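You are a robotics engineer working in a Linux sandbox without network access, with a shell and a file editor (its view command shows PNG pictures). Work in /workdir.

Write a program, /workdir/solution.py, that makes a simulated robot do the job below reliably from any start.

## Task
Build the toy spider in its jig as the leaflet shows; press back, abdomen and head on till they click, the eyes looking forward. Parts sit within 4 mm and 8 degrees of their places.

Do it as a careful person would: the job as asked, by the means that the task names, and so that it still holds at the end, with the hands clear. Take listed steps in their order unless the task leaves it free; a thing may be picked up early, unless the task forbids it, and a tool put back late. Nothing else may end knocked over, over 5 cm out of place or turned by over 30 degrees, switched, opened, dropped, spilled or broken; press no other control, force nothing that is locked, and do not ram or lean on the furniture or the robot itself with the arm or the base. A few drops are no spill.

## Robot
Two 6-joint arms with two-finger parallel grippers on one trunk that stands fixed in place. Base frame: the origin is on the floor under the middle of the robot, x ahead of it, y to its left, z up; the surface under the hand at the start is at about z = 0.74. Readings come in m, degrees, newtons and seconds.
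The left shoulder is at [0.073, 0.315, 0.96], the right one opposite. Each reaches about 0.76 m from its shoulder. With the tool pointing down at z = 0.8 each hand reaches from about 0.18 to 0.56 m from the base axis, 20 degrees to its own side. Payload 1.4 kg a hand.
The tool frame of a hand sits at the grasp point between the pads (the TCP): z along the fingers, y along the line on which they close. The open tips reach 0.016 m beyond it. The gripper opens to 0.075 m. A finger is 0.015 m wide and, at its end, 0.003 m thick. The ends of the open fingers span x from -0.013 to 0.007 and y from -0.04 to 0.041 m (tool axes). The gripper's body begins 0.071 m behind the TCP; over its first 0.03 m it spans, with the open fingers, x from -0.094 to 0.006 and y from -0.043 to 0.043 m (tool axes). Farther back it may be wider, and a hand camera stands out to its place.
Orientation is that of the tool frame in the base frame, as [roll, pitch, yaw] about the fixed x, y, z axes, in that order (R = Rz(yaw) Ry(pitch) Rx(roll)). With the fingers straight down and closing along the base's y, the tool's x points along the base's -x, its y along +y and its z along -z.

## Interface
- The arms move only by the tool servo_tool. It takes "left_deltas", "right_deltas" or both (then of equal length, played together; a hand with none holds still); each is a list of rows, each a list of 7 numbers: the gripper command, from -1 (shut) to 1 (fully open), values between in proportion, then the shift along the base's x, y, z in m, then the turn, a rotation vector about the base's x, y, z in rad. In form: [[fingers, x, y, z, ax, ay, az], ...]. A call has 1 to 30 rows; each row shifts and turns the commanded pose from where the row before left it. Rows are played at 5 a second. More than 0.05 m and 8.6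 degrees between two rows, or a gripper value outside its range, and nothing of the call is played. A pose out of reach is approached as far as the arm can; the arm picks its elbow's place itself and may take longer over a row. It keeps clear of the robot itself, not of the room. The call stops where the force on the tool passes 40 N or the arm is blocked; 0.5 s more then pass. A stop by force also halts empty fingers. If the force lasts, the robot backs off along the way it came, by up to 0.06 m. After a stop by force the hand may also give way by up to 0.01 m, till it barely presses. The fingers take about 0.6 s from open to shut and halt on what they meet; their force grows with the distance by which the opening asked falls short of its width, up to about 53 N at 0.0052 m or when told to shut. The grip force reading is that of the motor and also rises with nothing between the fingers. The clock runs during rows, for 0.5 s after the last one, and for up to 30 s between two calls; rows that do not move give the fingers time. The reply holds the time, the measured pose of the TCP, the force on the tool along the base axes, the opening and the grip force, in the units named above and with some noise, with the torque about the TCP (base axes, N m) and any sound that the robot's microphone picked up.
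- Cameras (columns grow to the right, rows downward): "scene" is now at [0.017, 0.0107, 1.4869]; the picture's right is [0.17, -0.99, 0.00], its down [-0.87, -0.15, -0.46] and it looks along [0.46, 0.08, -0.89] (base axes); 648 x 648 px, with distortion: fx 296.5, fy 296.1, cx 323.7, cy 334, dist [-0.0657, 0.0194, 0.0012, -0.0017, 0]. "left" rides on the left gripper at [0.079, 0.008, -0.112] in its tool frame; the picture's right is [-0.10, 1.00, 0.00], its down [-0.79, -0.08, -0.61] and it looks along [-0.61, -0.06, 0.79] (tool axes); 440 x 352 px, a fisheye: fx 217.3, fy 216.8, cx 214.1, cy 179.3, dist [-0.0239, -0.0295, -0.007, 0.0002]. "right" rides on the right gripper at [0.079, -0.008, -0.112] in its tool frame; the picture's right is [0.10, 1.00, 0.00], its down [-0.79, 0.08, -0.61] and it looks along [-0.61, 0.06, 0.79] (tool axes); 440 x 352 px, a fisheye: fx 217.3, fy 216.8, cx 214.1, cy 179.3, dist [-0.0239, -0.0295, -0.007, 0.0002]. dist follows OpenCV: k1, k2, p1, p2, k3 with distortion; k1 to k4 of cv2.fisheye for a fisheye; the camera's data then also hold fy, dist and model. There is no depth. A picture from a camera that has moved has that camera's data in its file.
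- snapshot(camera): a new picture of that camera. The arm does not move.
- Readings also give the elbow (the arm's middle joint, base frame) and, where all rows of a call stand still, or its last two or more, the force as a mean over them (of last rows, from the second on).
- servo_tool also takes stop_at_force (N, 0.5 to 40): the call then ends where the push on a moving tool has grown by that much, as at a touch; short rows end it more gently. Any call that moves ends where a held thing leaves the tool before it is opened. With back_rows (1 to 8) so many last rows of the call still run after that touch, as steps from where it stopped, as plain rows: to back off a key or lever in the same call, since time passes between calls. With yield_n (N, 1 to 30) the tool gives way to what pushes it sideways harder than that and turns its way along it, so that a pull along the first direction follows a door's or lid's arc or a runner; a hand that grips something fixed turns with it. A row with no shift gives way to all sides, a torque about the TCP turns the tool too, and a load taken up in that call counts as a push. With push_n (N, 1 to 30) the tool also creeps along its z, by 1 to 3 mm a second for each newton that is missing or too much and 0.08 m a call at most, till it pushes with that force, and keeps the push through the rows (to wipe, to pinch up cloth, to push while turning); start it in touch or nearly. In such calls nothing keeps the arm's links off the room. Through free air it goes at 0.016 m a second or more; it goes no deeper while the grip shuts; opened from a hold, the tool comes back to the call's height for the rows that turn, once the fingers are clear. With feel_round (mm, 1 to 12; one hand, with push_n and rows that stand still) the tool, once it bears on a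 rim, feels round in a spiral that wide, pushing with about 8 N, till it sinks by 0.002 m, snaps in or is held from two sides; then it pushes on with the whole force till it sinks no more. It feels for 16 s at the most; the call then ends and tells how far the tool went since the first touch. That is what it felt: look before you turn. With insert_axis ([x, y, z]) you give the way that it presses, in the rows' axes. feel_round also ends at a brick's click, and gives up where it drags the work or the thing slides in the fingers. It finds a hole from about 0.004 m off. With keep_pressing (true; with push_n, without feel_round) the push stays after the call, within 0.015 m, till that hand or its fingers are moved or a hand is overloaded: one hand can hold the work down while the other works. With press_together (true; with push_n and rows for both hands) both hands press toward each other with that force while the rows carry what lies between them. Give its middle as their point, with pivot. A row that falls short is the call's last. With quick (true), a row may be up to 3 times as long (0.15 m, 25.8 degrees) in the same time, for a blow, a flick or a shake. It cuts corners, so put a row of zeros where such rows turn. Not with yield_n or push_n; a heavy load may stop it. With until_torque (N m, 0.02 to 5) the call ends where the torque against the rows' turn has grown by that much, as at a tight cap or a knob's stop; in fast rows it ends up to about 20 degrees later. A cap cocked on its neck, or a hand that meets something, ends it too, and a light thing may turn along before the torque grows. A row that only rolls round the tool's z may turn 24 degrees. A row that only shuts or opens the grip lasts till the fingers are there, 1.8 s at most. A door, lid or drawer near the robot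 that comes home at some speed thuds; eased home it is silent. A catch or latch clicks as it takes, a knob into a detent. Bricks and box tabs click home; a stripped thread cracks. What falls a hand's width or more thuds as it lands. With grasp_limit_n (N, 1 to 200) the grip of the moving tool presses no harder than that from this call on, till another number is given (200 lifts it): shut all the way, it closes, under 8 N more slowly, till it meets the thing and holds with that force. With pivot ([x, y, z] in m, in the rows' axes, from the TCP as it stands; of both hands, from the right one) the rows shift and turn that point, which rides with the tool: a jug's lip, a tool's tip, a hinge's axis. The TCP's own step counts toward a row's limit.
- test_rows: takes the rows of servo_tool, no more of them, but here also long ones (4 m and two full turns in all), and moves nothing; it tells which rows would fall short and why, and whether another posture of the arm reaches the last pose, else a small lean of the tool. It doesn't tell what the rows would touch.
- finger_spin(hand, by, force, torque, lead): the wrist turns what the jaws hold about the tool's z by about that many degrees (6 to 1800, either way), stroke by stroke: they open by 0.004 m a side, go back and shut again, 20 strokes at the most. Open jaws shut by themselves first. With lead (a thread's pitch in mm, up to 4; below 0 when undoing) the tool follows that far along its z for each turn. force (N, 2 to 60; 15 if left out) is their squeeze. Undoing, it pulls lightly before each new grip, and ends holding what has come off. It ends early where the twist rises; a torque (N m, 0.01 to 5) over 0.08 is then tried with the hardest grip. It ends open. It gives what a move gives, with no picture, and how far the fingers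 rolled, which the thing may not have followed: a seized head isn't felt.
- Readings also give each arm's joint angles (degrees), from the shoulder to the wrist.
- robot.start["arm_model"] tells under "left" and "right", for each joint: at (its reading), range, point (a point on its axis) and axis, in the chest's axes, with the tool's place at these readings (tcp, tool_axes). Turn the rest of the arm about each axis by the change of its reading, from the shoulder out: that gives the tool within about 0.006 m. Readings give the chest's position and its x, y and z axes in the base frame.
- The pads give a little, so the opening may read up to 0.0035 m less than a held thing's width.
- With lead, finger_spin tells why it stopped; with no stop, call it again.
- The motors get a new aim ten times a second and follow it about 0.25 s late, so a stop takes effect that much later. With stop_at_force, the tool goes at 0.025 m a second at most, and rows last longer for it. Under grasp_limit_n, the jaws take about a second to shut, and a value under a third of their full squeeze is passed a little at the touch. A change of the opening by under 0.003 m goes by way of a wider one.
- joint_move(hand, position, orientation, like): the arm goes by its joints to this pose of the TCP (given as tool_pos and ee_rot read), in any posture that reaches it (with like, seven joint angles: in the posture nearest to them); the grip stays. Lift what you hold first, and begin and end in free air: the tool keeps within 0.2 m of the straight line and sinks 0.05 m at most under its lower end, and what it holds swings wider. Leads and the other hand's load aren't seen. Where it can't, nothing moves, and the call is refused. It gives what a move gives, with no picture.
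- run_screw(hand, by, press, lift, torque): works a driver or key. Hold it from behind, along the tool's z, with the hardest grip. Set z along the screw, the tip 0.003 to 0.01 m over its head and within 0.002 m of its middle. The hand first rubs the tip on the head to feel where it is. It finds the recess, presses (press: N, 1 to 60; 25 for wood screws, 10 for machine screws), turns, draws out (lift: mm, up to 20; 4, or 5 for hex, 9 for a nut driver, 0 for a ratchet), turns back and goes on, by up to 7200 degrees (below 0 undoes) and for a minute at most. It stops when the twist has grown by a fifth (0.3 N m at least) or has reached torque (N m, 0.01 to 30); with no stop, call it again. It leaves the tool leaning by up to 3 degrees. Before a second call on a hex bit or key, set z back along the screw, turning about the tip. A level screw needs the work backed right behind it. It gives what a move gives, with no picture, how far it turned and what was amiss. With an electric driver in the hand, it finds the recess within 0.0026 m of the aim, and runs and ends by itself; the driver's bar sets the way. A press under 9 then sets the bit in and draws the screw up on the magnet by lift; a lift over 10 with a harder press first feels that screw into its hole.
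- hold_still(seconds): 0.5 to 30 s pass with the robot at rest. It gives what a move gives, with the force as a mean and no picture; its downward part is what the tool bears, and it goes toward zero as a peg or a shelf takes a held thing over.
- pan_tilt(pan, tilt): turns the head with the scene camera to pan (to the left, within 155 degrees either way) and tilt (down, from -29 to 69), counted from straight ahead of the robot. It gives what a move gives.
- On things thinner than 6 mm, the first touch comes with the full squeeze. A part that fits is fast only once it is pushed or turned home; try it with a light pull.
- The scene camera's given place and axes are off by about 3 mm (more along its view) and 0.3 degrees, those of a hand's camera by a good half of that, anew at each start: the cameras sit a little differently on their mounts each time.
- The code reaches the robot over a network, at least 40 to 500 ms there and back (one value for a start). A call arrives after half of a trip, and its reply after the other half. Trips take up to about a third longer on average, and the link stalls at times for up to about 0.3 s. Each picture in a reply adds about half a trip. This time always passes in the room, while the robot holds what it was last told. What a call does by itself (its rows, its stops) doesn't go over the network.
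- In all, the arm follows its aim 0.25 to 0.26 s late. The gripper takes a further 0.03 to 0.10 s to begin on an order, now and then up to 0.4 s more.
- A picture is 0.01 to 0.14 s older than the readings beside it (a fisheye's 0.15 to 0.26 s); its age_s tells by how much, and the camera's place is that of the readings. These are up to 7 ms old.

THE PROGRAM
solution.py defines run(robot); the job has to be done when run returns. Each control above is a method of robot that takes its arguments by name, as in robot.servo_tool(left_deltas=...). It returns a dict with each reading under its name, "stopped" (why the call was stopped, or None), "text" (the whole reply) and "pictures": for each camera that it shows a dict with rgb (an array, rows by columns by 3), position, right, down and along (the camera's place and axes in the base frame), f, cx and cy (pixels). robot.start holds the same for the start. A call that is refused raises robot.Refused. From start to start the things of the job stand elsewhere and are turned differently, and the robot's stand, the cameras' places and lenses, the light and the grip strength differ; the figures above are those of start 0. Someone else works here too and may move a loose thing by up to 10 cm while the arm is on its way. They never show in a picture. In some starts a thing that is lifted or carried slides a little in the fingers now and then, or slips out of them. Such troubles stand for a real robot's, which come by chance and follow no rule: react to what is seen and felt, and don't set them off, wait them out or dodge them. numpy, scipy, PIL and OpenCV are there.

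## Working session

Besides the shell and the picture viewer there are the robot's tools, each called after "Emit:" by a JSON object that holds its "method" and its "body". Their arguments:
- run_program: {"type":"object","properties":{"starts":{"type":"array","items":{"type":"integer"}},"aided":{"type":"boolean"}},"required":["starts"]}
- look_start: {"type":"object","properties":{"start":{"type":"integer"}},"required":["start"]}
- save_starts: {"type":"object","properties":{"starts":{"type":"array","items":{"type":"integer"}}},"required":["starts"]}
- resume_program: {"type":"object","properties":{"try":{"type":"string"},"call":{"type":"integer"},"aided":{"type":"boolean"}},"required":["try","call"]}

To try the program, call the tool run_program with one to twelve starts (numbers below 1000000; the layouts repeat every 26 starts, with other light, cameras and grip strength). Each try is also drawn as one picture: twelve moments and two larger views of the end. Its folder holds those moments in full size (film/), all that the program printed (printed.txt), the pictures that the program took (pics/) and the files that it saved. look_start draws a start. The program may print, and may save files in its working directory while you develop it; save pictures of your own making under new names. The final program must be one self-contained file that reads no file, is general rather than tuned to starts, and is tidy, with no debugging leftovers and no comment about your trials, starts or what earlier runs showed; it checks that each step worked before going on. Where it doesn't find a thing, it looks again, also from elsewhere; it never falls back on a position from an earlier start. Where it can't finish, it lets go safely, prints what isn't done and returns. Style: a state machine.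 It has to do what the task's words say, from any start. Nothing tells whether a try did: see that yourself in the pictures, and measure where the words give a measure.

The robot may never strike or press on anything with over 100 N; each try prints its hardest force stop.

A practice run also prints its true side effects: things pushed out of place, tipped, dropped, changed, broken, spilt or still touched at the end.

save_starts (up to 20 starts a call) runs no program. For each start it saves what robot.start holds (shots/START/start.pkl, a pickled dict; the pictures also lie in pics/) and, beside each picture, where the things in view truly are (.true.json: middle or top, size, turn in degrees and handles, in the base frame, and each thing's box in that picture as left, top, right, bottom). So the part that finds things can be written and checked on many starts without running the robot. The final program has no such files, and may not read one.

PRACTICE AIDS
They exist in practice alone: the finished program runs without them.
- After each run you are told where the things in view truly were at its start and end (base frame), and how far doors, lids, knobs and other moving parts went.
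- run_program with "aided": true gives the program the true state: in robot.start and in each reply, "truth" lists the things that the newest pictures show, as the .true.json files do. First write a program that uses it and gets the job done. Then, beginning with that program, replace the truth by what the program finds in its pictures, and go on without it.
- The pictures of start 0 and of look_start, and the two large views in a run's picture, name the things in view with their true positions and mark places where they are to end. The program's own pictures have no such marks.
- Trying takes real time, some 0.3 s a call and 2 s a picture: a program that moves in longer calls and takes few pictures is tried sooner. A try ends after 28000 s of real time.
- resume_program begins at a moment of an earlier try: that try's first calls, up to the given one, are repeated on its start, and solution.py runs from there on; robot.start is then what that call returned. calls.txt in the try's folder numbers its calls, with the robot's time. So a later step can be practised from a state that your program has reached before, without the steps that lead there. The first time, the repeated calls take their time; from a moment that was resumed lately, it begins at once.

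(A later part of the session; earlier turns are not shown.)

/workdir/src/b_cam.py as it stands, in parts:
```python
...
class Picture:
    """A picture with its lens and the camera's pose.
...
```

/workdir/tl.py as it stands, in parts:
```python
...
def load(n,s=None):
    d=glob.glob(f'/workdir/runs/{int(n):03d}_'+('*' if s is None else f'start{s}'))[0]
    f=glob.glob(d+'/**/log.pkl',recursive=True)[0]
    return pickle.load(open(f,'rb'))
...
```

```bash
cd /workdir && cat src/j_job.py src/z_log.py; cat build.py summ.py seg.sh
```

```text
# ---------------------------------------------------------------- the job

STEPS = [(SHORT_LEG, SOCKETS[angle]) for angle in (75, 105, -75, -105)]
STEPS += [(LONG_LEG, SOCKETS[angle]) for angle in (-45, -135, 45, 135)]
STEPS += [(BACK, upright((0, 0, 29 * MM))), (ABDOMEN, upright((60 * MM, 0, 18 * MM))),
          (HEAD, upright((-53 * MM, 0, 18 * MM), np.pi))]

# Where to aim, try by try, from the place that the pictures give: mm along the line of sight and across it.
AIMS = [(0, 0), (0, 0), (1.5, 0), (-1.5, 0), (0, 0), (3, 0), (-3, 0), (0, 1.5), (0, -1.5),
        (2, 1.5), (-2, -1.5), (2, -1.5), (-2, 1.5), (4.5, 0), (-4.5, 0)]
TOUCH = 4.5         # newtons; more than the joints' friction shows on a slow descent
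MOST_TROUBLES = 14

State = enum.Enum("State", "SURVEY CALIBRATE CHOOSE APPROACH PICK LIFT CARRY AIM INSERT PRESS SET_DOWN RELEASE "
                           "SEARCH INSPECT RECOVER GIVE_UP FINISH DONE")


def name_of(step):
    shape, place = step
    where = f"{'front' if place[0, 3] < 0 else 'rear'} {'right' if place[1, 3] > 0 else 'left'} " * shape.is_leg
    return f"the spider's {where}{shape.name}"


class Builder:
    """The state machine. Each state is a method of the same name, which returns the next state."""

    def __init__(self, robot):
        self.robot, self.bench = robot, Bench()
        self.arms = [Arm(robot, name) for name in HANDS]
        self.todo, self.unchecked = list(STEPS), [BACK, ABDOMEN, HEAD]
        self.arm, self.part, self.grasp = self.arms[0], None, None
        self.base, self.place = None, None      # where the part is going: its place on the belly, or on the table
        self.tries, self.troubles = 0, 0

    def run(self):
        state = State.SURVEY
        while state is not State.DONE:
            note("STATE", state.name, f"t={self.arm.reply['t']:.0f}")  # dbg
            try:
                state = getattr(self, state.name.lower())()
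            except (Trouble, self.robot.Refused) as trouble:
                print(f"In state {state.name}: {trouble}.")
                note("TROUBLE", trouble)  # dbg
                self.troubles += 1
                state = {State.GIVE_UP: State.FINISH, State.FINISH: State.DONE}.get(state, State.RECOVER)
        print("Not in place: " + ", ".join(map(name_of, self.todo)) + "." if self.todo else "The spider is built.")

    # ---- helpers

    def goal(self, height=0.0):
        """The pose that the part is to take, or one above it."""
        return shifted(self.base.pose @ self.place if self.base else self.place, UP * height)

    def tool_at(self, height):
        """The tool's pose for the present try, with the part so high above its goal."""
        sight = unit((self.goal() - self.arm.pose @ self.arm.mount)[:3, 3] * (1, 1, 0))
        aside = np.array(AIMS[self.tries]) @ (sight, np.cross(UP, sight)) * MM
        return shifted(self.goal(height), aside) @ inv(self.arm.in_hand)

    def height(self):
        return (self.part.pose - self.goal())[2, 3]

    def line_up(self, target, sight, within):
        """Come to rest at the tool pose that target() gives once sight() has corrected it."""
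        def miss():
            error = (target() @ self.arm.in_hand - self.arm.pose @ self.arm.in_hand)[:3, 3]
            return norm(error * (1, 1, 0.4))

        for _ in range(4):
            self.arm.settle(target(), way_out(target()) if not self.arm.held else UP)
            sight()
            note("miss", miss() / MM)  # dbg
            if miss() < 4 * MM:
                break
        for _ in range(3):
            if miss() > within:
                self.arm.settle(target(), way_out(target()) if not self.arm.held else UP)
        note("MISS", miss() / MM)  # dbg
        if miss() > 4 * MM:
            raise Trouble(f"the {self.arm.name} hand did not get where it should")

    def sight_part(self):
        if not self.bench.sight_loose(self.arm, self.arm.look(), self.part):
            raise Trouble(f"the {self.part.shape.name} is not where it was")

    def sight_load(self):
        picture = self.arm.look()
        self.bench.sight_held(self.arm, picture, self.grasp)
        if self.base:
            self.bench.sight_jig(self.arm, picture)
        note("load", twist(inv(self.goal()) @ self.part.pose) / spread(1, 1), truth_of(self.part))  # dbg

    def begin(self, move, base):
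        self.arm, self.part, self.grasp, self.tries = move.arm, move.part, move.grasp, 0
        self.base, self.place = base, inv(base.pose) @ move.goal if base else move.goal
        note("=====", move.part.shape.name, move.arm.name, bool(base), round(heading(self.place[:, 0]) / DEG), move.grasp.width * 1000, tilt(-move.goal @ move.grasp.pose) / DEG)  # dbg
        return State.APPROACH

    def try_again(self):
        if self.tries + 1 == len(AIMS):
            self.tries = 0
            raise Trouble(f"the {self.part.shape.name} does not go into its place")
        self.arm.move(shifted(self.arm.pose, UP * max(4 * MM, TAB + 3 * MM - self.height())), rest=0)
        self.tries += 1
        return State.AIM

    # ---- states

    def survey(self):
        """Find the whole kit, turning the head for another look while something is missing."""
        for arm in self.arms:
            arm.park()
        for glance in (None, (0, 58), (25, 55), (-25, 55), (0, 45)):
            if glance:
                self.robot.pan_tilt(pan=glance[0], tilt=glance[1])
            if self.bench.survey(Picture(self.robot.snapshot(camera="scene")["pictures"]["scene"])):
                return State.CALIBRATE
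        print("Some of the kit is not to be seen.")
        return State.GIVE_UP

    def calibrate(self):
        """Let each arm find its camera's seat, and its own true pose by the jig."""
        for arm in self.arms[::-1]:
            arm.leaflet = self.bench.leaflet
            arm.find_mount()
            arm.hover_over(self.bench.belly.heart, 0.09)
            self.bench.sight_jig(arm, arm.look())
            arm.park()
        return State.CHOOSE

    def choose(self):
        """Plan the next move: the next step of the leaflet, or a way round over the table that makes it possible."""
        bench = self.bench
        while self.unchecked:       # what the half-built spider would put out of reach is fetched beforehand
            part = bench.of(self.unchecked.pop(0))[0]
            number = [shape for shape, _ in STEPS].index(part.shape)
            goals = turned(bench.belly.pose @ STEPS[number][1])
            built = [Thing(shape, bench.belly.pose @ place) for shape, place in STEPS[:number]]
            if not Planner(self.arms, bench, part, built).move(part.pose, goals):
                move = Planner(self.arms, bench, part).detour(goals if part.shape.round else goals[:1])
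                if move:
                    self.unchecked.insert(0, part.shape)
                    return self.begin(move, None)
        shape = self.todo[0][0]
        places = [bench.belly.pose @ place for other, place in self.todo if other is shape]
        goals = [turned(T) if shape.round else [T] for T in places]
        planners = [Planner(self.arms, bench, t) for t in bench.of(shape) if t.base is not bench.belly]
        moves = [[planner.move(planner.part.pose, poses) for planner in planners] for poses in goals]
        chosen = linear_sum_assignment([[move.cost if move else 200 for move in row] for row in moves])[1][0]
        if moves[0][chosen]:
            return self.begin(moves[0][chosen], bench.belly)
        move = planners[chosen].detour(goals[0])
        if not move:
            print(f"The {shape.name} can't be grasped.")
            return State.GIVE_UP
        return self.begin(move, None)

    def approach(self):
        """Look at the part from above, and plan anew if it lies otherwise than was thought."""
        for arm in self.arms:
            if arm is not self.arm:
                arm.park()
        planned = self.part.pose
        self.arm.opening = self.grasp.before
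        self.arm.travel(shifted(planned @ self.grasp.pose, UP * 0.03))
        self.sight_part()
        change = difference(self.part.pose, planned)
        return State.CHOOSE if norm(change[:3]) > 0.012 or norm(change[3:]) > 12 * DEG else State.PICK

    def pick(self):
        arm, part, grasp = self.arm, self.part, self.grasp
        arm.in_hand = inv(grasp.pose) @ pose(p=grasp.point)
        self.line_up(lambda: shifted(part.pose @ grasp.pose, way_out(part.pose @ grasp.pose) * 0.014), self.sight_part, 1.2 * MM)
        arm.move(part.pose @ grasp.pose)
        note("at grasp", twist(inv(part.pose @ grasp.pose) @ arm.pose) / spread(1, 1), arm.push)  # dbg
        arm.grip(0)
        note("closed", arm.width * 1000, arm.push)  # dbg
        if not -3.5 * MM < arm.width - grasp.width < 2 * MM:
            raise Trouble(f"the fingers missed the {part.shape.name}")
        arm.held, arm.in_hand, arm.held_width = part, inv(arm.pose) @ part.pose, arm.width
        return State.LIFT

    def lift(self):
        """A leg is leant toward the middle of its rack first, or the light rack may hang on to its tab."""
        arm, part, rack = self.arm, self.part, self.part.base
        T = arm.pose
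        if rack:
            tab = part.pose[:3, 3] - UP * TAB / 2
            T = motions_about(tab, unit(np.cross(UP, rack.heart - tab)) * 3 * DEG, np.zeros(3))[0] @ T
        part.base = None
        arm.move(shifted(T, UP * 2 * MM), shifted(T, UP * 0.022))
        if self.bench.sight_held(arm, arm.look(), self.grasp) < 0.3:
            raise Trouble(f"the {part.shape.name} is not seen in the fingers")
        return State.CARRY

    def carry(self):
        self.arm.travel(self.tool_at(0))
        self.sight_load()
        return State.AIM if self.base else State.SET_DOWN

    def aim(self):
        self.line_up(lambda: self.tool_at(TAB + 3 * MM), self.sight_load, 0.8 * MM)
        return State.INSERT if self.part.shape.is_leg else State.PRESS

    def insert(self):
        """Feel for the socket, then slide the leg home."""
        arm = self.arm
        arm.move(self.tool_at(TAB - 6 * MM), step=2 * MM, rest=2)
        note("PECK", self.tries, self.height() / MM, arm.push)  # dbg
        if arm.push < TOUCH:
            arm.move(self.tool_at(-1 * MM), step=2 * MM, rest=2)
            note("home", self.height() / MM, arm.push)  # dbg
        self.sight_load()
        if self.height() > TAB - 3 * MM:
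            return self.try_again()
        if self.height() > 2 * MM:
            self.tries = 0
            arm.move(self.tool_at(-2 * MM), step=2 * MM, rest=2)
            note("again", self.height() / MM, arm.push)  # dbg
            self.sight_load()
        return State.RELEASE if self.height() < 5 * MM else self.try_again()

    def press(self):
        """Push the part on to its peg till it is heard to click."""
        arm = self.arm
        for height in np.arange(3, -14, -3) * MM:
            arm.move(self.tool_at(height), step=1.6 * MM, rest=2)
            note("PRESS", self.tries, height / MM, self.height() / MM, arm.push)  # dbg
            if "snap" in arm.reply["text"] or "click" in arm.reply["text"]:
                self.sight_load()  # dbg
                return State.RELEASE
            if arm.push > (9 if self.height() > 4 * MM else 20):
                break
        return self.try_again()

    def set_down(self):
        self.arm.settle(self.tool_at(8 * MM))
        for height in np.arange(2, -11, -2.5) * MM:
            self.arm.move(self.tool_at(height), step=2 * MM, rest=2)
            note("down", height / MM, self.height() / MM, self.arm.push)  # dbg
            if self.arm.push > TOUCH:
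                break
        return State.RELEASE

    def release(self):
        """Ease off, let go, and see that the part stays in its place."""
        arm, part = self.arm, self.part
        if arm.push > TOUCH:
            arm.move(arm.pose, rest=0)
        arm.held = None
        arm.grip(self.grasp.after)
        arm.move(shifted(arm.pose, way_out(arm.pose) * 0.024), step=6 * MM)
        if not self.base:
            part.pose, part.pivot = self.place, pose(p=part.shape.heart)
            return State.CHOOSE
        part.seat(self.base, self.place)
        picture = arm.look()
        self.bench.sight_jig(arm, picture)
        if not self.bench.sight_fitted(picture, part):
            note("NOT FITTED")  # dbg
        self.todo.pop(0)
        return State.CHOOSE if self.todo else State.FINISH

    def recover(self):
        arm = self.arm
        if self.troubles > 1:
            return State.GIVE_UP
        if arm.held:
            return State.CARRY
        arm.grip(self.grasp.before if self.grasp else WIDE)
        if self.part: arm.look(); arm.hover_over(self.part.heart * (1, 1, 0) + UP * TABLE_Z, 0.13); arm.look(); arm.park(); self.robot.snapshot(camera="scene")  # dbg
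        arm.travel(arm.pose)
        return State.CHOOSE if self.part else State.SURVEY

    def give_up(self):
        return State.FINISH

    def finish(self):
        for arm in self.arms:
            arm.park()
        self.robot.snapshot(camera="scene")  # dbg
        return State.DONE


def run(robot):
    Builder(robot).run()


# ---- development only
import pickle, time, traceback
np.set_printoptions(precision=1, suppress=True, linewidth=200)
LOG, NOTES, TRACES = [], [], []


def note(*a):
    NOTES.append(f"c{len(LOG) - 1} p{sum(e[0] == 'snapshot' for e in LOG) - 1} "
                 + " ".join(f"{x:.2f}" if isinstance(x, (float, np.floating)) else str(x) for x in a))


def trace(outlines):
    for (v, t), o in outlines.items():
        T = inv(v.pose) @ t.pose
        TRACES.append((getattr(v, "number", -1), id(t), v.project(apply(T, o.points)).astype(np.float32),
                       (np.abs(o.misses(T)) < 1) & (o.weight > 0.2)))


_init = Picture.__init__


def _numbered(self, data):
    _init(self, data)
    self.number = sum(e[0] == 'snapshot' for e in LOG) - 1


Picture.__init__ = _numbered


class Logged:
    def __init__(self, robot):
        self._robot, self.start, self.Refused = robot, robot.start, robot.Refused
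        LOG.append(("start", robot.start, {}))

    def __getattr__(self, name):
        def call(**k):
            r = getattr(self._robot, name)(**k)
            LOG.append((name, r, k))
            odd = [s for s in r["text"].split("\n") if any(w in s for w in ("heard", "leant", "reach", "stop", "left the", "slid", "felt", "sank"))]
            if name != "snapshot" and (odd or r["stopped"]):
                note("TEXT", r["stopped"], " | ".join(odd)[:400])
            return r
        return call


_run = run


def run(robot):
    del LOG[:], NOTES[:], TRACES[:]
    t0 = time.process_time()
    try:
        _run(Logged(robot))
    except Exception:
        NOTES.append(traceback.format_exc())
        print(traceback.format_exc()[-600:])
    finally:
        note("cpu", time.process_time() - t0)
        open("notes.txt", "w").write("\n".join(NOTES) + "\n")
        pickle.dump(LOG, open("log.pkl", "wb"))
        pickle.dump(TRACES, open("traces.pkl", "wb"))


def truth_of(part):
    c = apply(part.pose, (part.shape.solid.corners.min(0) + part.shape.solid.corners.max(0)) / 2 * ((1, 1, 1) if part.shape.is_leg else (0, 0, 1)))
    l = [t for t in LOG[-1][1].get("truth", []) if t["name"].endswith(part.shape.name)]
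    if not l: return ""
    t = min(l, key=lambda t: norm(t["centre"] - c))
    return f"TRUE d{(t['centre'] - c) * 1000} z{t['centre'][2]} dyaw {wrap((t['yaw'] - 90 * (not part.shape.is_leg)) * DEG - heading(part.pose[:, 0])) / DEG:.0f} tilt {t['tilt']}"
import sys,re,glob,os
"""build.py [final] [experiment file]"""
final='final' in sys.argv
parts=sorted(f for f in glob.glob('/workdir/src/[a-y]_*.py'))+[a for a in sys.argv[1:] if a.endswith('.py')]
s=''.join(open(f).read() for f in parts)
if final: s=''.join(l for l in s.splitlines(True) if not l.rstrip().endswith('# dbg')).rstrip()+'\n'
else: s+=open('/workdir/src/z_log.py').read()
compile(s,'solution.py','exec');open('/workdir/solution.py','w').write(s);print(len(s.splitlines()),'lines')
"""summ.py run: per start, one line per move + judge from the last truth"""
from tl import *
import re
def judge(L):
    T={}
    tr=[e[1]['truth'] for e in L if e[0]=='snapshot' and 'scene' in e[1]['pictures'] and e[1].get('truth')]
    if not tr: return ''
    tr=tr[-1];b=[t for t in tr if t['name']=='spider back']
    if not b: return 'no back'
    c=np.array(b[0]['centre']);out=[]
    for t in tr:
        if t['name'] in('short leg','long leg'):
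            a=min((75,105,-75,-105) if 'short' in t['name'] else(45,135,-45,-135),key=lambda a:abs(a-t['yaw']))
            r,z=(.0588,.775) if 'short' in t['name'] else(.0668,.777)
            e=np.array(t['centre'])-[c[0]+r*np.cos(np.radians(a)),c[1]+r*np.sin(np.radians(a)),z];out.append((np.linalg.norm(e)*1000,abs(t['yaw']-a),t['tilt']))
        if t['name']=='spider head': out.append((np.linalg.norm(t['centre']-c-[-.053,0,-.007])*1000,abs(t['yaw']+90),t['tilt']));hy=t['yaw']+90
        if t['name']=='spider abdomen': out.append((np.linalg.norm(t['centre']-c-[.06,0,.001])*1000,0,t['tilt']))
    return f'n={len(out)} backz={c[2]} worst mm,yaw,tilt={np.max(out,0).round(1)}'
for d in sorted(glob.glob(f'/workdir/runs/{int(sys.argv[1]):03d}_*')):
    s=int(d.split('start')[1]);line=''
    for l in open(d+'/notes.txt'):
        w=l.split()
        if len(w)<3: continue
        if w[2]=='=====':
            line+=f" | {w[3][:2]}{w[-5][0].upper()}{'' if w[-4]=='True' else '~'}{ {'14.00':'r','12.00':'F','6.00':'S'}.get(w[-2],'')}{float(w[-1]):.0f}"
        elif w[2]=='PECK' or (w[2]=='STATE' and w[3]=='PRESS'): line+='.'
        elif w[2]=='TROUBLE' or w[2]=='NOT' or w[2]=='SLID': line+=f" [{w[0]} {w[1]} {' '.join(w[2+(w[2]=='TROUBLE'):])[:70]}]"
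        elif w[2]=='TEXT' and 'snap' not in l: line+=f" <{w[0]} {' '.join(w[3:])[:60]}>"
        elif w[2]=='STATE': t=w[4]
        elif 'Error' in l: line+=' '+l
    print(s,t,line,'\n   =>',judge(load(int(sys.argv[1]),s)))
#!/bin/bash
# seg.sh run start n [pattern]: notes of the n-th move
awk -v n=$3 '/=====/{k++} k==n' runs/$(printf %03d $1)_start$2/notes.txt | grep "${4:-.}" | cut -c1-${5:-150}
```

```bash
cd /workdir && cat show.py replay.py plan_test.py tl.py; ls runs; ls runs/012_start1 runs/012_start1/pics | head -40
```

```text
"""show.py run start pic[,pic..] [zoom [w h [cx cy]]] [raw]"""
from tl import *
raw='raw' in sys.argv;a=[x for x in sys.argv if x!='raw']
n,s=int(a[1]),int(a[2]);idx=[int(x) for x in a[3].split(',')];f=float(a[4]) if len(a)>4 else 1.5
L=load(n,s);P=pics(L);TR=pickle.load(open(f'/workdir/runs/{n:03d}_start{s}/traces.pkl','rb'));ims=[]
for i in idx:
    rgb=P[i][1]['rgb'];im=zoom((255*(rgb/255.)**.75).astype(np.uint8),f)
    for uv,ok in ({t[1]:t[2:] for t in TR if t[0]==i%len(P)}.values() if not raw else []):
        for p,k in zip(uv,ok): cv2.circle(im,tuple(np.round((p+.5)*f-.5).astype(int)),int(f>2.5),(0,255,255) if k else (255,0,0),-1)
    if len(a)>6:
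        w,h=int(a[5]),int(a[6]);cx,cy=(int(a[7]),int(a[8])) if len(a)>8 else (214,140)
        im=im[max(0,int((cy-h/2)*f)):int((cy+h/2)*f),max(0,int((cx-w/2)*f)):int((cx+w/2)*f)]
    ims.append(im)
grid(ims,max(1,min(len(ims),int(1700//ims[0].shape[1]))),label=idx)
from tl import *
class End(BaseException): pass
class Fake:
    class Refused(Exception): pass
    def __init__(s,log): s.log=log;s.i=0;s.start=log[0][1]
    def __getattr__(s,name):
        def call(**k):
            s.i+=1
            if s.i>=len(s.log) or s.log[s.i][0]!=name: raise End(f'diverged at {s.i} of {len(s.log)}')
            return s.log[s.i][1]
        return call
def replay(n,st,path,hook=None):
    G={};exec(compile(open(path).read(),path,'exec'),G)
    if hook: hook(G)
    try: G['_run'](G['Logged'](Fake(load(n,st))))
    except (End,G['Trouble']) as e: print(e)
    return G
if __name__=='__main__':
    OBS={}
    for n,st in((8,9),(9,11),(9,15)):
        def hook(G):
            old=G['outline_of']
            def oo(p,t,scene,most=500):
                if most==500:
                    C=G['inv'](p.pose);OBS[n,st,p.number,t.shape.name]=(C@t.pose,[(x.shape.name,C@x.pose) for x in scene if x is not t],[T for _,T in p.hidden_by],p.pose)
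                return old(p,t,scene,most)
            G['outline_of']=oo
        replay(n,st,f'runs/{n:03d}_start{st}/sol.py',hook)
    pickle.dump(OBS,open('obs.pkl','wb'))
    import collections;print(collections.Counter(k[3] for k in OBS))
from study import *
import types
def fake(s):
    W,K=world(s);st=pickle.load(open(f'shots/{s}/start.pkl','rb'))
    arms=[Arm(types.SimpleNamespace(start=st),h) for h in HANDS]
    b=Bench();b.belly,b.jig=W['jig'];p=Picture(st['pictures']['scene'])
    t=b.leaflet=Thing(LEAFLET,shifted(b.jig.pose,EX*.2))
    snap_to(p,[t],[],motions_about(t.heart,np.outer(steps(10,2)*DEG,UP),box(steps(.09,.006),steps(.2,.008),(0,))),2.0)
    b.things=W['jig']+list(W['racks'].values())+list(W['round'].values())+W['legs'][1]+W['legs'][-1]
    return arms,b
def desc(m,start=None):
    if not m: return '-----'
    g=m.grasp;T=m.goal@g.pose;k={14:'r',12:'F',6:'S'}.get(round(g.width*1000),'')
    return f"{m.arm.name[0].upper()}{k}{np.arccos(-T[2,2])/DEG:.0f}/{min(m.arm.margin(T)[0],m.arm.margin(m.part.pose@g.pose)[0]):.0f}"
from scipy.optimize import linear_sum_assignment
PG=((BACK,upright((0,0,.029))),(ABDOMEN,upright((.06,0,.018))),(HEAD,upright((-.053,0,.018),np.pi)))
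if __name__=='__main__':
  for s in range(26):
    arms,b=fake(s);out=[];t0=time.time();early=[]
    ghosts=[Thing(SHORT_LEG if abs(a) in(75,105) else LONG_LEG,b.belly.pose@T) for a,T in SOCKETS.items()]
    for sh,P in PG:
        t=b.of(sh)[0];G=turned(b.belly.pose@P);keep=b.things;b.things=keep+ghosts;pl=Planner(arms,b,t);b.things=keep
        if not pl.move(t.pose,G):
            m=Planner(arms,b,t).detour(G if sh.round else G[:1]);early.append(sh.name+desc(m))
            if m: t.pose=m.goal;early.append(str(m.goal[:2,3]))
        ghosts.append(Thing(sh,G[0]))
    for sh,A in((SHORT_LEG,[75,105,-75,-105]),(LONG_LEG,[-45,-135,45,135])):
      while A:
        ms=[[Planner(arms,b,t).move(t.pose,[b.belly.pose@SOCKETS[a]]) for t in b.of(sh) if not t.base] for a in A]
        m=ms[0][linear_sum_assignment([[x.cost if x else 500 for x in r] for r in ms])[1][0]];out.append(desc(m));A.pop(0)
        if m: m.part.pose=m.goal;m.part.base=b.belly
    for sh,P in PG:
        t=b.of(sh)[0];G=b.belly.pose@P;G=turned(G) if sh.round else [G];pl=Planner(arms,b,t);m=pl.move(t.pose,G);r='|'
        if not m:
            m=pl.detour(G);r+=desc(m)+'>'
            if m: t.pose=m.goal;m=pl.move(t.pose,G)
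        out.append(r+desc(m));t.pose=G[0]
    print(f'{s:2d}',*[f'{o:7s}' for o in out],*early,round(time.time()-t0))
import pickle, cv2, numpy as np, glob, sys
from PIL import Image
def load(n,s=None):
    d=glob.glob(f'/workdir/runs/{int(n):03d}_'+('*' if s is None else f'start{s}'))[0]
    f=glob.glob(d+'/**/log.pkl',recursive=True)[0]
    return pickle.load(open(f,'rb'))
def pics(log):
    out=[]
    for e in log:
        if e[0]=='snapshot':
            for c,p in e[1]['pictures'].items(): out.append((c,p,e[1]))
    return out
def grid(ims,cols,path='/workdir/v/a.png',label=True):
    h=max(i.shape[0] for i in ims);w=max(i.shape[1] for i in ims)
    rows=(len(ims)+cols-1)//cols
    g=np.zeros((rows*h,cols*w,3),np.uint8)
    for k,i in enumerate(ims):
        if i.ndim==2: i=np.dstack([i]*3)
        i=np.ascontiguousarray(np.clip(i,0,255).astype(np.uint8))
        if label: cv2.putText(i,str(k) if label is True else str(label[k]),(3,16),0,0.55,(255,0,0),2)
        g[k//cols*h:k//cols*h+i.shape[0],k%cols*w:k%cols*w+i.shape[1]]=i
    Image.fromarray(g).save(path)
def zoom(i,f): return cv2.resize(i,None,fx=f,fy=f,interpolation=cv2.INTER_CUBIC)
003_start2
004_start7
005_start25
006_start2
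007_start5
007_start7
008_start9
009_start11
009_start15
010_start22
011_start21
012_start0
012_start1
012_start10
012_start3
012_start4
012_start7
runs/012_start1:
calls.txt
film
film.png
log.pkl
notes.txt
pics
printed.txt
solution.py
traces.pkl

runs/012_start1/pics:
000_left.json
000_left.png
000_right.json
000_right.png
000_scene.json
000_scene.png
003_scene.json
003_scene.png
006_right.json
006_right.png
008_right.json
008_right.png
012_right.json
012_right.png
016_left.json
016_left.png
018_left.json
018_left.png
022_left.json
022_left.png
026_left.json
026_left.png
029_left.json
029_left.png
037_left.json
037_left.png
039_left.json
039_left.png
```

```bash
cd /workdir && python3 summ.py 12; cat runs/012_start1/printed.txt; tail -30 runs/012_start1/notes.txt | cut -c1-200; cat study.py | head -60; cat dev.py | head -40
```

```text
0 t=560  | shLr23. | shLr23. | shRr56. | shLr51. | loRr56. | loRS38....... | loLr31. | loLr22. | baL20. | abL30. | heL5 | heL5. 
   => n=10 backz=0.781 worst mm,yaw,tilt=[1.4 1.  0. ]
1 t=383  | shLr32. | shLr37. | shRr37. | shRr41. | loRr41. | loRS37. | loLr36. | loLr56. | baL45 | baL~51 | baL30 <c211 stopped in row 9 (left hand): the held thing left the tool; > [c211 p71 the back slipped out of the fingers] | baL30 [c221 p75 the back is not where it was] 
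   => n=10 backz=0.752 worst mm,yaw,tilt=[376.6 218.    0. ]
10 t=438  | shLr37. | shLr41. | shRr46. | shRr61. | loRr51. | loRS49. | loLr41. | loLr60. | baL35. | abL57. | heR~0 | heR40. 
   => n=10 backz=0.781 worst mm,yaw,tilt=[1.2 2.  0. ]
3 t=601  | shLr32. | shRr27. | shRr23. | shRr23. | loRr22. | loRr27. | loLr31. | loRr51. | baR15. | abR30. | heL~57 | heL~57 | heL20.... 
   => n=10 backz=0.781 worst mm,yaw,tilt=[1.5 2.  3. ]
4 t=594  | shLr15. | shLr12.. | shRr51. | shLr19. | loRr46. | loLr60....... | loLr14. | loLr10. | baL40. | abL20. | heR~51 <c305 None right hand out of reach, approached as far as the arm c> <c307 None right hand out of reach, approached as far as the arm c> | heL15 [c321 p95 the head is not where it was] | heL0 [c331 p99 the head is not where it was] 
   => n=10 backz=0.781 worst mm,yaw,tilt=[197.5 186.  119. ]
7 t=352  | shLr19. | shLr19. | shRr37. | shRr56. | loRr36. | loRS41. | loLr18. | loLr22. 
   => n=10 backz=0.752 worst mm,yaw,tilt=[600.  59.   0.]
In state CARRY: the back slipped out of the fingers.
In state APPROACH: the back is not where it was.
Not in place: the spider's back, the spider's abdomen, the spider's head.
c198 p68 down 2.00 5.80 5.15
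c198 p68 STATE RELEASE t=343
c201 p68 STATE CHOOSE t=347
c201 p68 ===== back left True -20 56.00 29.99
c201 p68 STATE APPROACH t=347
c203 p69 loose 0.98 [-0.1  0.1  3.2  0.  -0.  -0. ] part [ 8.4 -5.4  0.   0.   0.   0. ] [] TRUE d[1.6 3.6 0. ] z0.752 dyaw 31 tilt 0
c203 p69 STATE PICK t=350
c204 p69 settle [-0.3 -0.7  0.7 -0.2  0.2  0.2] 1.50
c205 p70 loose 0.98 [ 0.1 -0.1 -2.3  0.2  0.2 -0. ] part [-1.9  1.8  0.   0.   0.   0. ] [] TRUE d[3.5 1.8 0. ] z0.752 dyaw 31 tilt 0
c205 p70 miss 2.83
c206 p70 settle [-0.9 -0.2 -0.1  0.1 -0.3 -0. ] 1.90
c206 p70 MISS 0.89
c207 p70 at grasp [-1.3  0.  -1.2  0.2  0.2  0. ] 12.00
c208 p70 closed 54.00 12.62
c208 p70 STATE LIFT t=359
c210 p71 held 0.95 [ 2.5  0.1  0.5 -0.1 -0.3 -0.3] 54.00
c210 p71 STATE CARRY t=361
c211 p71 TEXT stopped in row 9 (left hand): the held thing left the tool; the commanded pose is now the measured one stopped in row 9 (left hand): the held thing left the tool; the commanded pose is n
c211 p71 TROUBLE the back slipped out of the fingers
c211 p71 STATE RECOVER t=364
c215 p72 settle [-1.1 -0.6 -0.8  0.2  0.4 -0.1] 1.70
c219 p74 STATE CHOOSE t=378
c219 p74 ===== back left True -20 56.00 29.99
c219 p74 STATE APPROACH t=378
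c221 p75 loose 0.10 [-0.1 -0.   0.1  0.   0.   0. ] part [ 12.6  18.8 -93.8   0.3   0.1   0. ] [] TRUE d[-95.1   7.    0. ] z0.752 dyaw 24 tilt 0
c221 p75 TROUBLE the back is not where it was
c221 p75 STATE RECOVER t=383
c221 p75 STATE GIVE_UP t=383
c221 p75 STATE FINISH t=383
c223 p76 cpu 16.80
from dev import *
LAY=pickle.load(open('lay.pkl','rb'))
def world(s):
    L=LAY[s];J=upright(np.r_[L['B'],TABLE_Z]);W=dict(jig=[Thing(BELLY,J),Thing(JIG,J)],legs={1:[],-1:[]},racks={},round={})
    for t in L['things']:
        c=np.array(t.get('centre',[0,0,0]));y=t.get('yaw',0)*DEG
        if t['name'] in('short leg','long leg'):
            sh=SHORT_LEG if 'short' in t['name'] else LONG_LEG
            p=c-level(y)*(t['size'][0]/2-.004);p[2]=TABLE_Z+.022
            W['legs'][1 if c[1]>J[1,3] else -1].append(Thing(sh,upright(p,y)))
        for sh in(BACK,ABDOMEN,HEAD):
            if t['name']=='spider '+sh.name: W['round'][sh.name]=Thing(sh,upright((*c[:2],TABLE_Z),y-np.pi/2))
    for sg in(1,-1):
        l=W['legs'][sg];l.sort(key=lambda t:t.pose[0,3])
        T=pose(l[0].pose[:3,:3],np.mean([t.pose[:3,3] for t in l],0))@pose(p=(.0403,0,-.022));W['racks'][sg]=Thing(RACK,T)
    return W,{h:Kinematics(L['start'],h) for h in HANDS}
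def frame(y,z,centre,spot):
    y=unit(y);z=unit(z-y*(y@z));R=np.c_[np.cross(y,z),y,z];return pose(R,centre-R@np.array(spot)*MM)
def leg_grasps(sh):
    G=[];k=sh.heart;b=(78.2 if sh is SHORT_LEG else 80.6)*DEG
    an=np.array([60,0,15.7] if sh is SHORT_LEG else [73.2,0,15.7])*MM
    for f in(1,-1):
        for ph in steps(60,10): G.append(('flat',ph,0,frame(f*EY,rot(EY*ph*DEG)@-UP,k,(-3,0,6)),.012))
        for ps in(-15,0,15):
          for la in steps(60,5):
            R=rot(EY*(b-np.pi/2+ps*DEG));d=7.8*np.cos(la*DEG)-np.hypot(2.8*np.sin(la*DEG),4.2*np.cos(la*DEG))
            G.append(('across',la,ps,frame(f*R@EX,R@rot(EX*la*DEG)@-UP,k,(-1.5,0,16-d)),.014))
            a=unit(an-k);n=np.cross(EY,a);R=rot(a*la*DEG)
            G.append(('shin',la,ps,frame(f*R@EY,R@rot(EY*ps*DEG)@n,(k+an)/2+a*.0015,(-3,0,11)),.006))
    return G
def gap(T,w,cloud):
    P=apply(inv(T),cloud);P=P[norm(P-(0,0,-.08))<.15]
    parts=[(FINGERS[sd].solid,sd*w/2*EY,.001) for sd in(1,-1)]+[(PALM.solid,0*EY,.005),(CAMERA.solid,0*EY,.005)]
    return min(min(apply(T,s.corners+o)[:,2].min()-TABLE_Z,s.distance(P-o).min() if len(P) else 1)-m for s,o,m in parts)
def cloud(th): return np.vstack([apply(t.pose,t.shape.cloud) for t in th])
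if __name__=='__main__':
  GR={sh:leg_grasps(sh) for sh in(SHORT_LEG,LONG_LEG)}
  for s in range(26):
    W,K=world(s);out=[]
    scene=W['jig']+list(W['racks'].values())+list(W['round'].values())+W['legs'][1]+W['legs'][-1]
    for i,a in enumerate((75,105,45,135)):
      for sg,h in((1,'left'),(-1,'right')):
        t=W['legs'][sg][i];goal=W['jig'][0].pose@SOCKETS[sg*a];G=GR[t.shape];GT=np.array([g[3] for g in G])
        m=np.min([K[h].margin(shifted(P,UP*z)@GT) for P in(t.pose,goal) for z in(0,.03)],0)
        C=cloud([x for x in scene if x is not t]);r=''
        for fam in('flat','across','shin'):
            idx=sorted([j for j in range(len(G)) if G[j][0]==fam and m[j]>5],key=lambda j:abs(G[j][1])+3*abs(G[j][2]))
            for j in idx:
                if all(gap(P@GT[j],G[j][4]+.008,C)>0 for P in(t.pose,goal)): r+=f"{fam[0]}{abs(G[j][1]):.0f}{'*'*(G[j][2]!=0)}";break
        out.append(f"{r or '-':10s}");t.pose=goal
    print(f'{s:2d}',*out)
from tl import *
import time
def trace(o):
    global LAST;LAST=o
def note(*a): print(*a)
for f in sorted(glob.glob('/workdir/src/[a-y]_*.py')): exec(compile(open(f).read(),f,'exec'))
np.set_printoptions(precision=3,suppress=True,linewidth=200)
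def shots(log):
    out=[];last=log[0][1]
    for e in log:
        if e[0]=='snapshot':
            for c,p in e[1]['pictures'].items():
                q=Picture(p);q.cam=c;q.read=last;q.truth=e[1].get('truth');out.append(q)
        elif 'left_tool_pos' in e[1]: last=e[1]
    return out
def toolT(r,h): return pose(Rotation.from_euler('xyz',r[h+'_ee_rot'],degrees=True).as_matrix(),r[h+'_tool_pos'])
def draw(pic,items,f=3,crop=None,gam=0.7):
    im=zoom((255*(pic.rgb/255)**gam).astype(np.uint8),f)
    for o,T in items:
        uv=pic.project(apply(T,o.points))
        ok=(np.abs(o.misses(T))<1)&(o.weight>0.2) if hasattr(o,'found') else np.ones(len(uv),bool)
        for p,k in zip(uv,ok):
            cv2.circle(im,tuple(np.round((p+0.5)*f-0.5).astype(int)),1,(0,255,255) if k else (255,0,0),-1)
    if crop is not None:
        x,y,w,h=crop; x=int(np.clip(x,0,pic.rgb.shape[1]-w));y=int(np.clip(y,0,pic.rgb.shape[0]-h)); im=im[y*f:(y+h)*f,x*f:(x+w)*f]
    return im
def on_plane(pic,C,uv,z):
    d=pic.rays(uv)@C[:3,:3].T
    return C[:3,3]+d*((z-C[2,3])/d[:,2])[:,None]
def gn(fun,x,wfun,prior=None,its=4,eps=1e-5,c=0.6):
    for it in range(its):
        r=fun(x);J=np.array([(fun(x+eps*e)-r)/eps for e in np.eye(len(x))]).T
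        w=wfun/(1+(r/c)**2)
        H=J.T@(J*w[:,None]);g=J.T@(w*r)
        if prior is not None: H=H+np.diag(prior);g=g+prior*x
        x=x-np.linalg.solve(H,g)
    return x,H
def fit(pic,solids,T,others,reaches=(6,3,1.5,1)):
    for reach in reaches:
        O=[Outline(pic,s,T,[(t,T) for t in solids if t is not s]+others) for s in solids]
```

View /workdir/runs/012_start1/film.png

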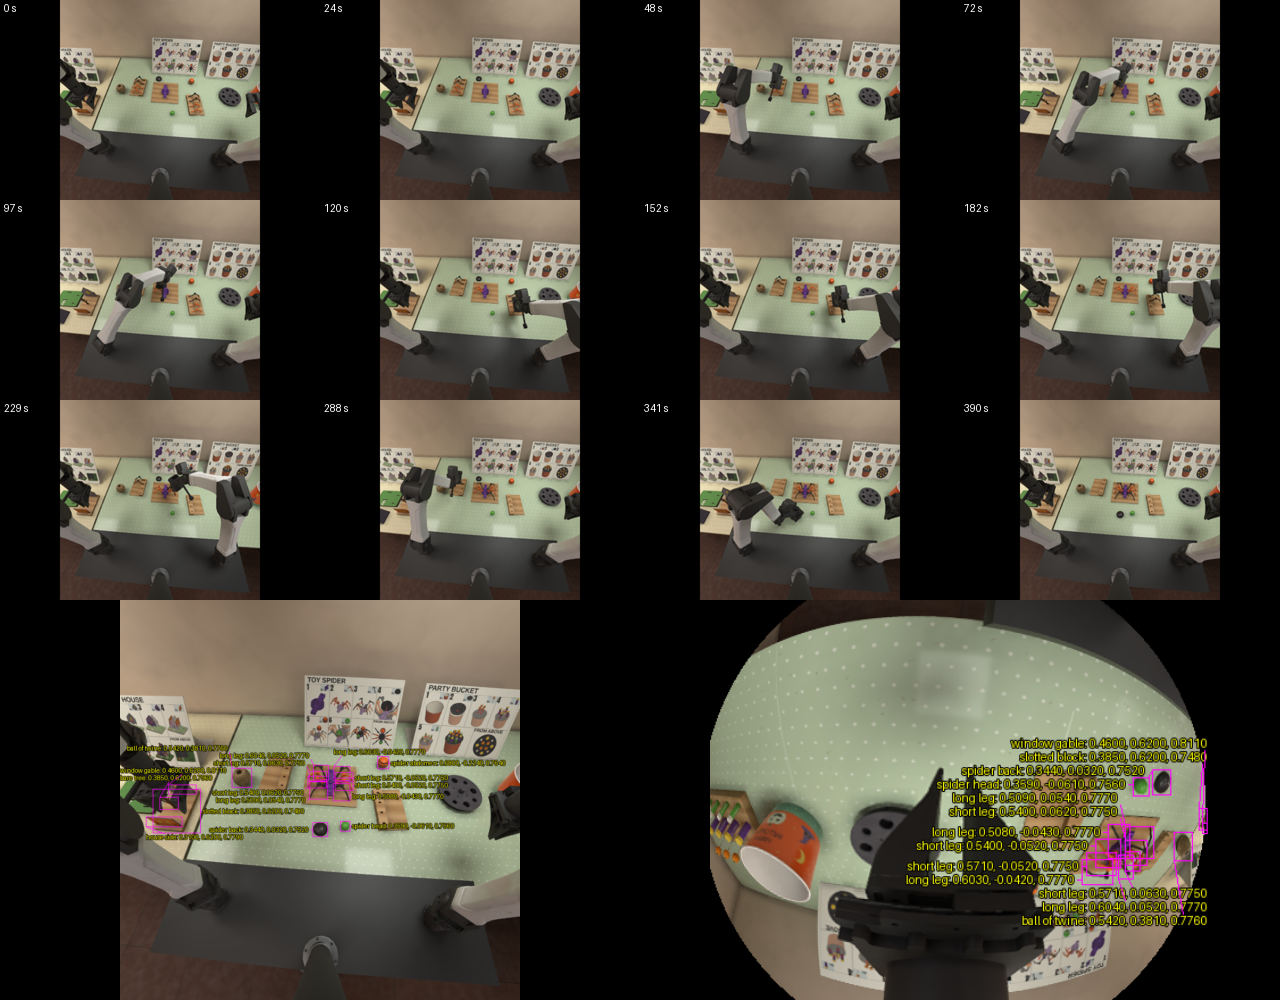

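```bash
cd /workdir && ./seg.sh 12 0 6 "PECK\|load\|held\|home\|again" 150 | head -60; echo; ./seg.sh 12 4 6 "PECK\|load\|held\|home\|again" 130 | head -70
```

```text
c132 p44 held 0.95 [-1.2 -0.1 -1.5  0.1  0.2  0.6] 5.20
c134 p45 held 0.95 [-1.3 -0.1 -1.2 -0.2 -0.1  0.5] 5.20
c134 p45 load [-2.2 -6.2 76.3  0.8  0.1  1.8] TRUE d[ 1.1 -6.3 -0.5] z0.853 dyaw 0 tilt 1
c136 p46 held 0.85 [-1.4 -0.1 -1.7 -0.   1.3  0.4] 5.20
c136 p46 load [-0.1  0.7 15.1  0.4 -1.3 -0.3] TRUE d[ 2.7 -5.1 -0.4] z0.793 dyaw 1 tilt 0
c138 p46 PECK 0 8.60 6.77
c139 p47 held 0.88 [-1.1 -0.2 -1.8 -0.6  0.7  0.2] 5.20
c139 p47 load [-0.2 -0.9 10.3 -0.4  0.7  0.3] TRUE d[ 2.4 -5.4 -1.1] z0.786 dyaw 0 tilt 1
c142 p48 held 0.81 [-1.3 -0.3 -2.2 -1.4  1.5 -0.2] 5.20
c142 p48 load [ 2.2 -0.8 10.8 -0.6 -1.3  0.3] TRUE d[ 3.4 -5.  -1.1] z0.788 dyaw -0 tilt 0
c144 p48 PECK 1 8.64 7.98
c145 p49 held 0.92 [-1.3 -0.2 -2.2 -0.9  1.5  0. ] 5.20
c145 p49 load [-0.4  1.9 10.1  0.4  0.1 -0.1] TRUE d[ 2.7 -4.7 -0.4] z0.787 dyaw -0 tilt 2
c148 p50 held 0.88 [-1.5 -0.2 -2.6 -0.6  2.3  0.1] 5.20
c148 p50 load [-0.3  0.  13.2 -0.1 -0.7 -0.5] TRUE d[ 2.9 -5.  -1.1] z0.79 dyaw 1 tilt 2
c151 p50 PECK 2 9.25 4.05
c152 p50 home 6.24 9.75
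c153 p51 held 0.91 [-1.3 -0.6 -2.5 -2.6  0.8  0.5] 5.20
c153 p51 load [-5.5  1.5 10.1 -1.1  2.6  0.7] TRUE d[ 3.  -4.6 -1.4] z0.784 dyaw 1 tilt 5
c156 p52 held 0.83 [-1.2 -0.8 -2.5 -3.6  0.6  0.2] 5.20
c156 p52 load [ 3.3 -1.2 11.  -0.8 -0.   0.6] TRUE d[ 3.6 -4.6 -1.3] z0.787 dyaw 1 tilt 3
c158 p52 PECK 3 8.01 5.36
c159 p53 held 0.89 [-0.8 -0.9 -1.7 -4.2 -1.2  0.3] 5.20
c159 p53 load [ 0.1  0.4  9.9 -0.3  1.9  0.6] TRUE d[ 2.7 -5.4 -0.8] z0.785 dyaw -0 tilt 3
c162 p54 held 0.92 [-1.  -0.9 -2.1 -3.8 -0.4  0.3] 5.20
c162 p54 load [ 1.5  0.6 12.7  0.2 -0.8 -0.4] TRUE d[ 2.7 -5.5 -0.7] z0.79 dyaw 1 tilt 1
c164 p54 PECK 4 7.94 5.77
c165 p55 held 0.93 [-0.7 -0.9 -1.6 -4.3 -1.8  0.2] 5.20
c165 p55 load [-0.1  0.2 10.  -0.3  1.8  0.7] TRUE d[ 2.7 -5.6 -1. ] z0.785 dyaw -0 tilt 2
c168 p56 held 0.86 [-0.9 -0.9 -1.9 -3.9 -1.1  0.4] 5.20
c168 p56 load [-1.7  1.1 12.3  0.3 -0.9 -0.8] TRUE d[ 2.2 -5.2 -1.3] z0.789 dyaw 1 tilt 0
c172 p56 PECK 5 10.39 3.92
c173 p56 home 7.71 8.57
c174 p57 held 0.93 [-0.9 -1.3 -1.7 -6.4 -1.9  0.4] 5.20
c174 p57 load [-7.   1.6 10.5 -1.   2.1  1.7] TRUE d[ 2.6 -4.9 -1.3] z0.785 dyaw 1 tilt 4
c177 p58 held 0.90 [-0.4 -1.4 -1.5 -6.7 -3.4  0.4] 5.20
c177 p58 load [ 2.4 -2.2 13.8 -0.1  1.5  0.2] TRUE d[ 2.2 -5.8 -1. ] z0.789 dyaw 1 tilt 2
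c181 p58 PECK 6 7.53 1.89
c182 p58 home 1.25 2.35
c183 p59 held 0.94 [-0.5 -1.3 -1.6 -6.5 -3.1  0.4] 5.20
c183 p59 load [ 1.3  0.8  1.5 -0.   0.4 -0.4] TRUE d[ 2.  -5.4 -0.5] z0.778 dyaw 1 tilt 1

c148 p46 held 0.95 [-2.9 -0.1  0.6 -1.   3.3 -0.3] 13.20
c150 p47 held 0.92 [-3.4 -0.2  1.  -1.4  4.3 -0.3] 13.30
c150 p47 load [ 1.  -0.9 78.6 -1.7 -1.3 -0.4] TRUE d[-8.6  6.3  0.1] z0.857 dyaw -0 tilt 2
c152 p48 held 0.90 [-3.7 -0.1  1.5 -1.2  4.9 -0.1] 13.30
c152 p48 load [-0.8 -2.1 15.4 -1.2 -0.4 -0.3] TRUE d[-8.2  4.7 -2.1] z0.791 dyaw 0 tilt 0
c156 p48 PECK 0 10.33 7.55
c157 p49 held 0.87 [-4.2 -0.6  1.8 -2.6  6.6  0.3] 13.30
c157 p49 load [-1.2  3.  12.  -0.2  1.4 -0.5] TRUE d[-7.6  4.8 -1.3] z0.787 dyaw -0 tilt 2
c160 p50 held 0.81 [-4.9 -0.7  2.5 -3.2  7.8  0.2] 13.30
c160 p50 load [ 1.  -0.6 12.1 -1.1  0.1  0.3] TRUE d[-8.3  5.2 -1.3] z0.788 dyaw -1 tilt 2
c163 p50 PECK 1 10.76 7.30
c164 p51 held 0.85 [-5.1 -1.   2.3 -4.2  9.5  1.2] 13.30
c164 p51 load [-0.5  2.4 12.  -0.1  2.  -0.7] TRUE d[-7.9  5.1 -1.8] z0.786 dyaw -1 tilt 3
c167 p52 held 0.84 [-5.1 -1.1  2.1 -4.7  9.9  1.1] 13.30
c167 p52 load [ 1.3  0.9 12.9 -0.8 -0.3  0.5] TRUE d[-7.5  4.5 -1.5] z0.789 dyaw -1 tilt 2
c171 p52 PECK 2 13.05 10.43
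c172 p53 held 0.81 [-5.6 -1.3  2.4 -5.8 13.3  2.9] 13.30
c172 p53 load [-0.   4.5 15.6 -0.7  2.7 -1.8] TRUE d[-8.2  5.4 -0.9] z0.79 dyaw -0 tilt 3
c175 p54 held 0.81 [-5.9 -1.1  2.6 -5.2 14.   3.1] 13.30
c175 p54 load [ 1.8 -2.2 13.3 -0.7  0.  -0.7] TRUE d[-8.2  4.2 -1.6] z0.789 dyaw -1 tilt 2
c178 p54 PECK 3 11.19 6.47
c179 p55 held 0.89 [-6.1 -1.1  3.  -5.  14.2  3.2] 13.30
c179 p55 load [-0.8  2.2 11.7  1.1  0.6 -1. ] TRUE d[-7.7  5.2 -1.6] z0.787 dyaw -1 tilt 4
c182 p56 held 0.79 [-5.9 -1.   2.7 -4.8 13.9  3.3] 13.30
c182 p56 load [ 1.   2.1 13.6  0.4 -0.  -0.1] TRUE d[-7.6  4.8 -1. ] z0.79 dyaw -0 tilt 3
c184 p56 PECK 4 10.33 7.37
c185 p57 held 0.81 [-5.8 -1.3  2.6 -5.5 13.9  3. ] 13.20
c185 p57 load [-0.2 -1.9 10.7  0.7  0.1 -0.5] TRUE d[-7.8  4.1 -1. ] z0.787 dyaw -1 tilt 3
c188 p58 held 0.85 [-5.9 -1.1  2.5 -5.4 14.4  3. ] 13.30
c188 p58 load [-0.2  6.3 17.6  0.5  0.6 -0.2] TRUE d[-7.7  4.8 -1.5] z0.793 dyaw -1 tilt 3
c192 p58 PECK 5 15.73 7.26
c193 p59 held 0.83 [-6.  -1.   2.8 -4.7 14.   3.5] 13.20
c193 p59 load [-3.5  9.8 17.1  3.   2.1 -1.3] TRUE d[-9.1  5.3 -0.9] z0.792 dyaw -0 tilt 6
c196 p60 held 0.85 [-5.8 -1.1  2.4 -5.  13.9  3.4] 13.20
c196 p60 load [ 0.9 -5.1 11.9 -0.4  0.   0.3] TRUE d[-8.2  5.2 -1.2] z0.788 dyaw -1 tilt 2
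c199 p60 PECK 6 3.58 3.30
c200 p60 home 0.87 19.40
c201 p61 held 0.84 [-6.1 -1.1  2.8 -4.4 14.1  3.7] 13.20
c201 p61 load [ 0.3 -1.1  2.   0.6 -1.1 -0.9] TRUE d[-8.5  5.6 -1.2] z0.779 dyaw 0 tilt 3
```

```bash
cd /workdir && cat > t1.py <<'E'
from dev import *
L=load(12,4)
cmd=None
for i in range(302,314):
    n,r,k=L[i]
    if n!='servo_tool': continue
    d=np.array(k['right_deltas']);print(i,len(d),'sum',d[:,1:4].sum(0),'pos',r['right_tool_pos'],r['right_joint angles'],r['right_force'])
    if 'reach' in r['text']: print('   ',[l for l in r['text'].split('\n') if 'reach' in l])
st=pickle.load(open('shots/0/start.pkl','rb'));p=Picture(st['pictures']['scene'])
print(st['arm_model']['left'])
E
python3 t1.py
```

```text
302 2 sum [0. 0. 0.] pos [0.6286, -0.0901, 0.7643] [11.6, 71.8, 0.0, 50.1, 25.8, 46.9, -43.8] [-7.7, -0.5, 0.7]
303 8 sum [0.    0.001 0.022] pos [0.6295, -0.0904, 0.7814] [11.6, 70.0, 0.0, 49.6, 27.9, 46.9, -44.2] [0.7, 0.4, -1.9]
305 21 sum [-0.352  0.079  0.058] pos [0.2845, -0.0073, 0.8425] [55.9, 6.6, 0.0, 147.4, -24.4, 100.0, 9.1] [2.5, 3.1, -2.6]
    ["right hand out of reach, approached as far as the arm can: row 20 (row 20: the arm would meet the robot's body; short by 0.009 m and 1.0 degrees)"]
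307 13 sum [-0.006 -0.002 -0.079] pos [0.2842, -0.0072, 0.8395] [56.0, 7.4, 0.0, 147.9, -25.8, 100.0, 9.2] [0.1, 0.0, 2.9]
    ["right hand out of reach, approached as far as the arm can: row 1 (row 1: the arm would meet the robot's body; short by 0.007 m and 0.0 degrees)"]
308 30 sum [-0.004 -0.002 -0.059] pos [0.2853, -0.0091, 0.8036] [55.9, 16.5, 0.0, 150.1, -37.1, 100.5, 9.4] [-0.2, 0.3, 3.0]
309 14 sum [-0.002 -0.001 -0.024] pos [0.2854, -0.011, 0.7891] [55.8, 20.4, 0.0, 150.5, -41.0, 100.8, 9.5] [-0.7, 0.6, 2.2]
310 4 sum [-0.    -0.    -0.003] pos [0.2851, -0.0107, 0.7861] [55.8, 21.2, 0.0, 150.5, -41.9, 100.8, 9.6] [0.4, -0.1, 1.6]
311 4 sum [-0.    -0.    -0.003] pos [0.2858, -0.0111, 0.7835] [55.8, 22.0, 0.0, 150.5, -42.5, 100.8, 9.6] [-1.2, -1.5, 2.3]
312 4 sum [-0.    -0.    -0.003] pos [0.2857, -0.0115, 0.7809] [55.7, 22.7, 0.0, 150.5, -43.2, 100.8, 9.6] [-1.8, -1.5, 2.0]
313 4 sum [-0.    -0.    -0.003] pos [0.2855, -0.0109, 0.779] [55.8, 23.3, 0.0, 150.5, -44.0, 100.8, 9.6] [-0.2, -0.8, 2.0]
{'at': [-49.79, 3.75, 0.0, 99.49, 76.59, 90.45, -49.45], 'range': [[-148.0, 173.0], [-88.0, 118.0], [0.0, 0.0], [2.0, 175.0], [-88.0, 88.0], [2.0, 178.0], [-118.0, 118.0]], 'point': [[0.06, 0.3, -0.0409], [0.0729, 0.3153, 0.0], [0.0729, 0.3153, 0.0], [0.0841, 0.3284, 0.2634], [0.2469, 0.521, 0.2658], [0.2726, 0.5514, 0.1919], [0.2469, 0.5215, 0.1565]], 'axis': [[0.0, 0.0, -1.0], [-0.7636, 0.6456, 0.0], [0.0, 0.0, 0.0], [-0.7636, 0.6456, 0.0], [-0.7636, 0.6456, 0.0], [0.6456, 0.7636, 0.0031], [0.004, -0.0074, 1.0]], 'slides': [False, False, False, False, False, False, False], 'tcp': [0.2024, 0.5222, 0.0256], 'tool_axes': [[-1.0, -0.0059, 0.0039], [-0.0059, 1.0, 0.0075], [-0.004, 0.0074, -1.0]]}
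```

View /workdir/runs/012_start4/pics/003_scene.png

```text
The path /workdir/runs/012_start4/pics/003_scene.png does not exist. Please provide a valid path.
```

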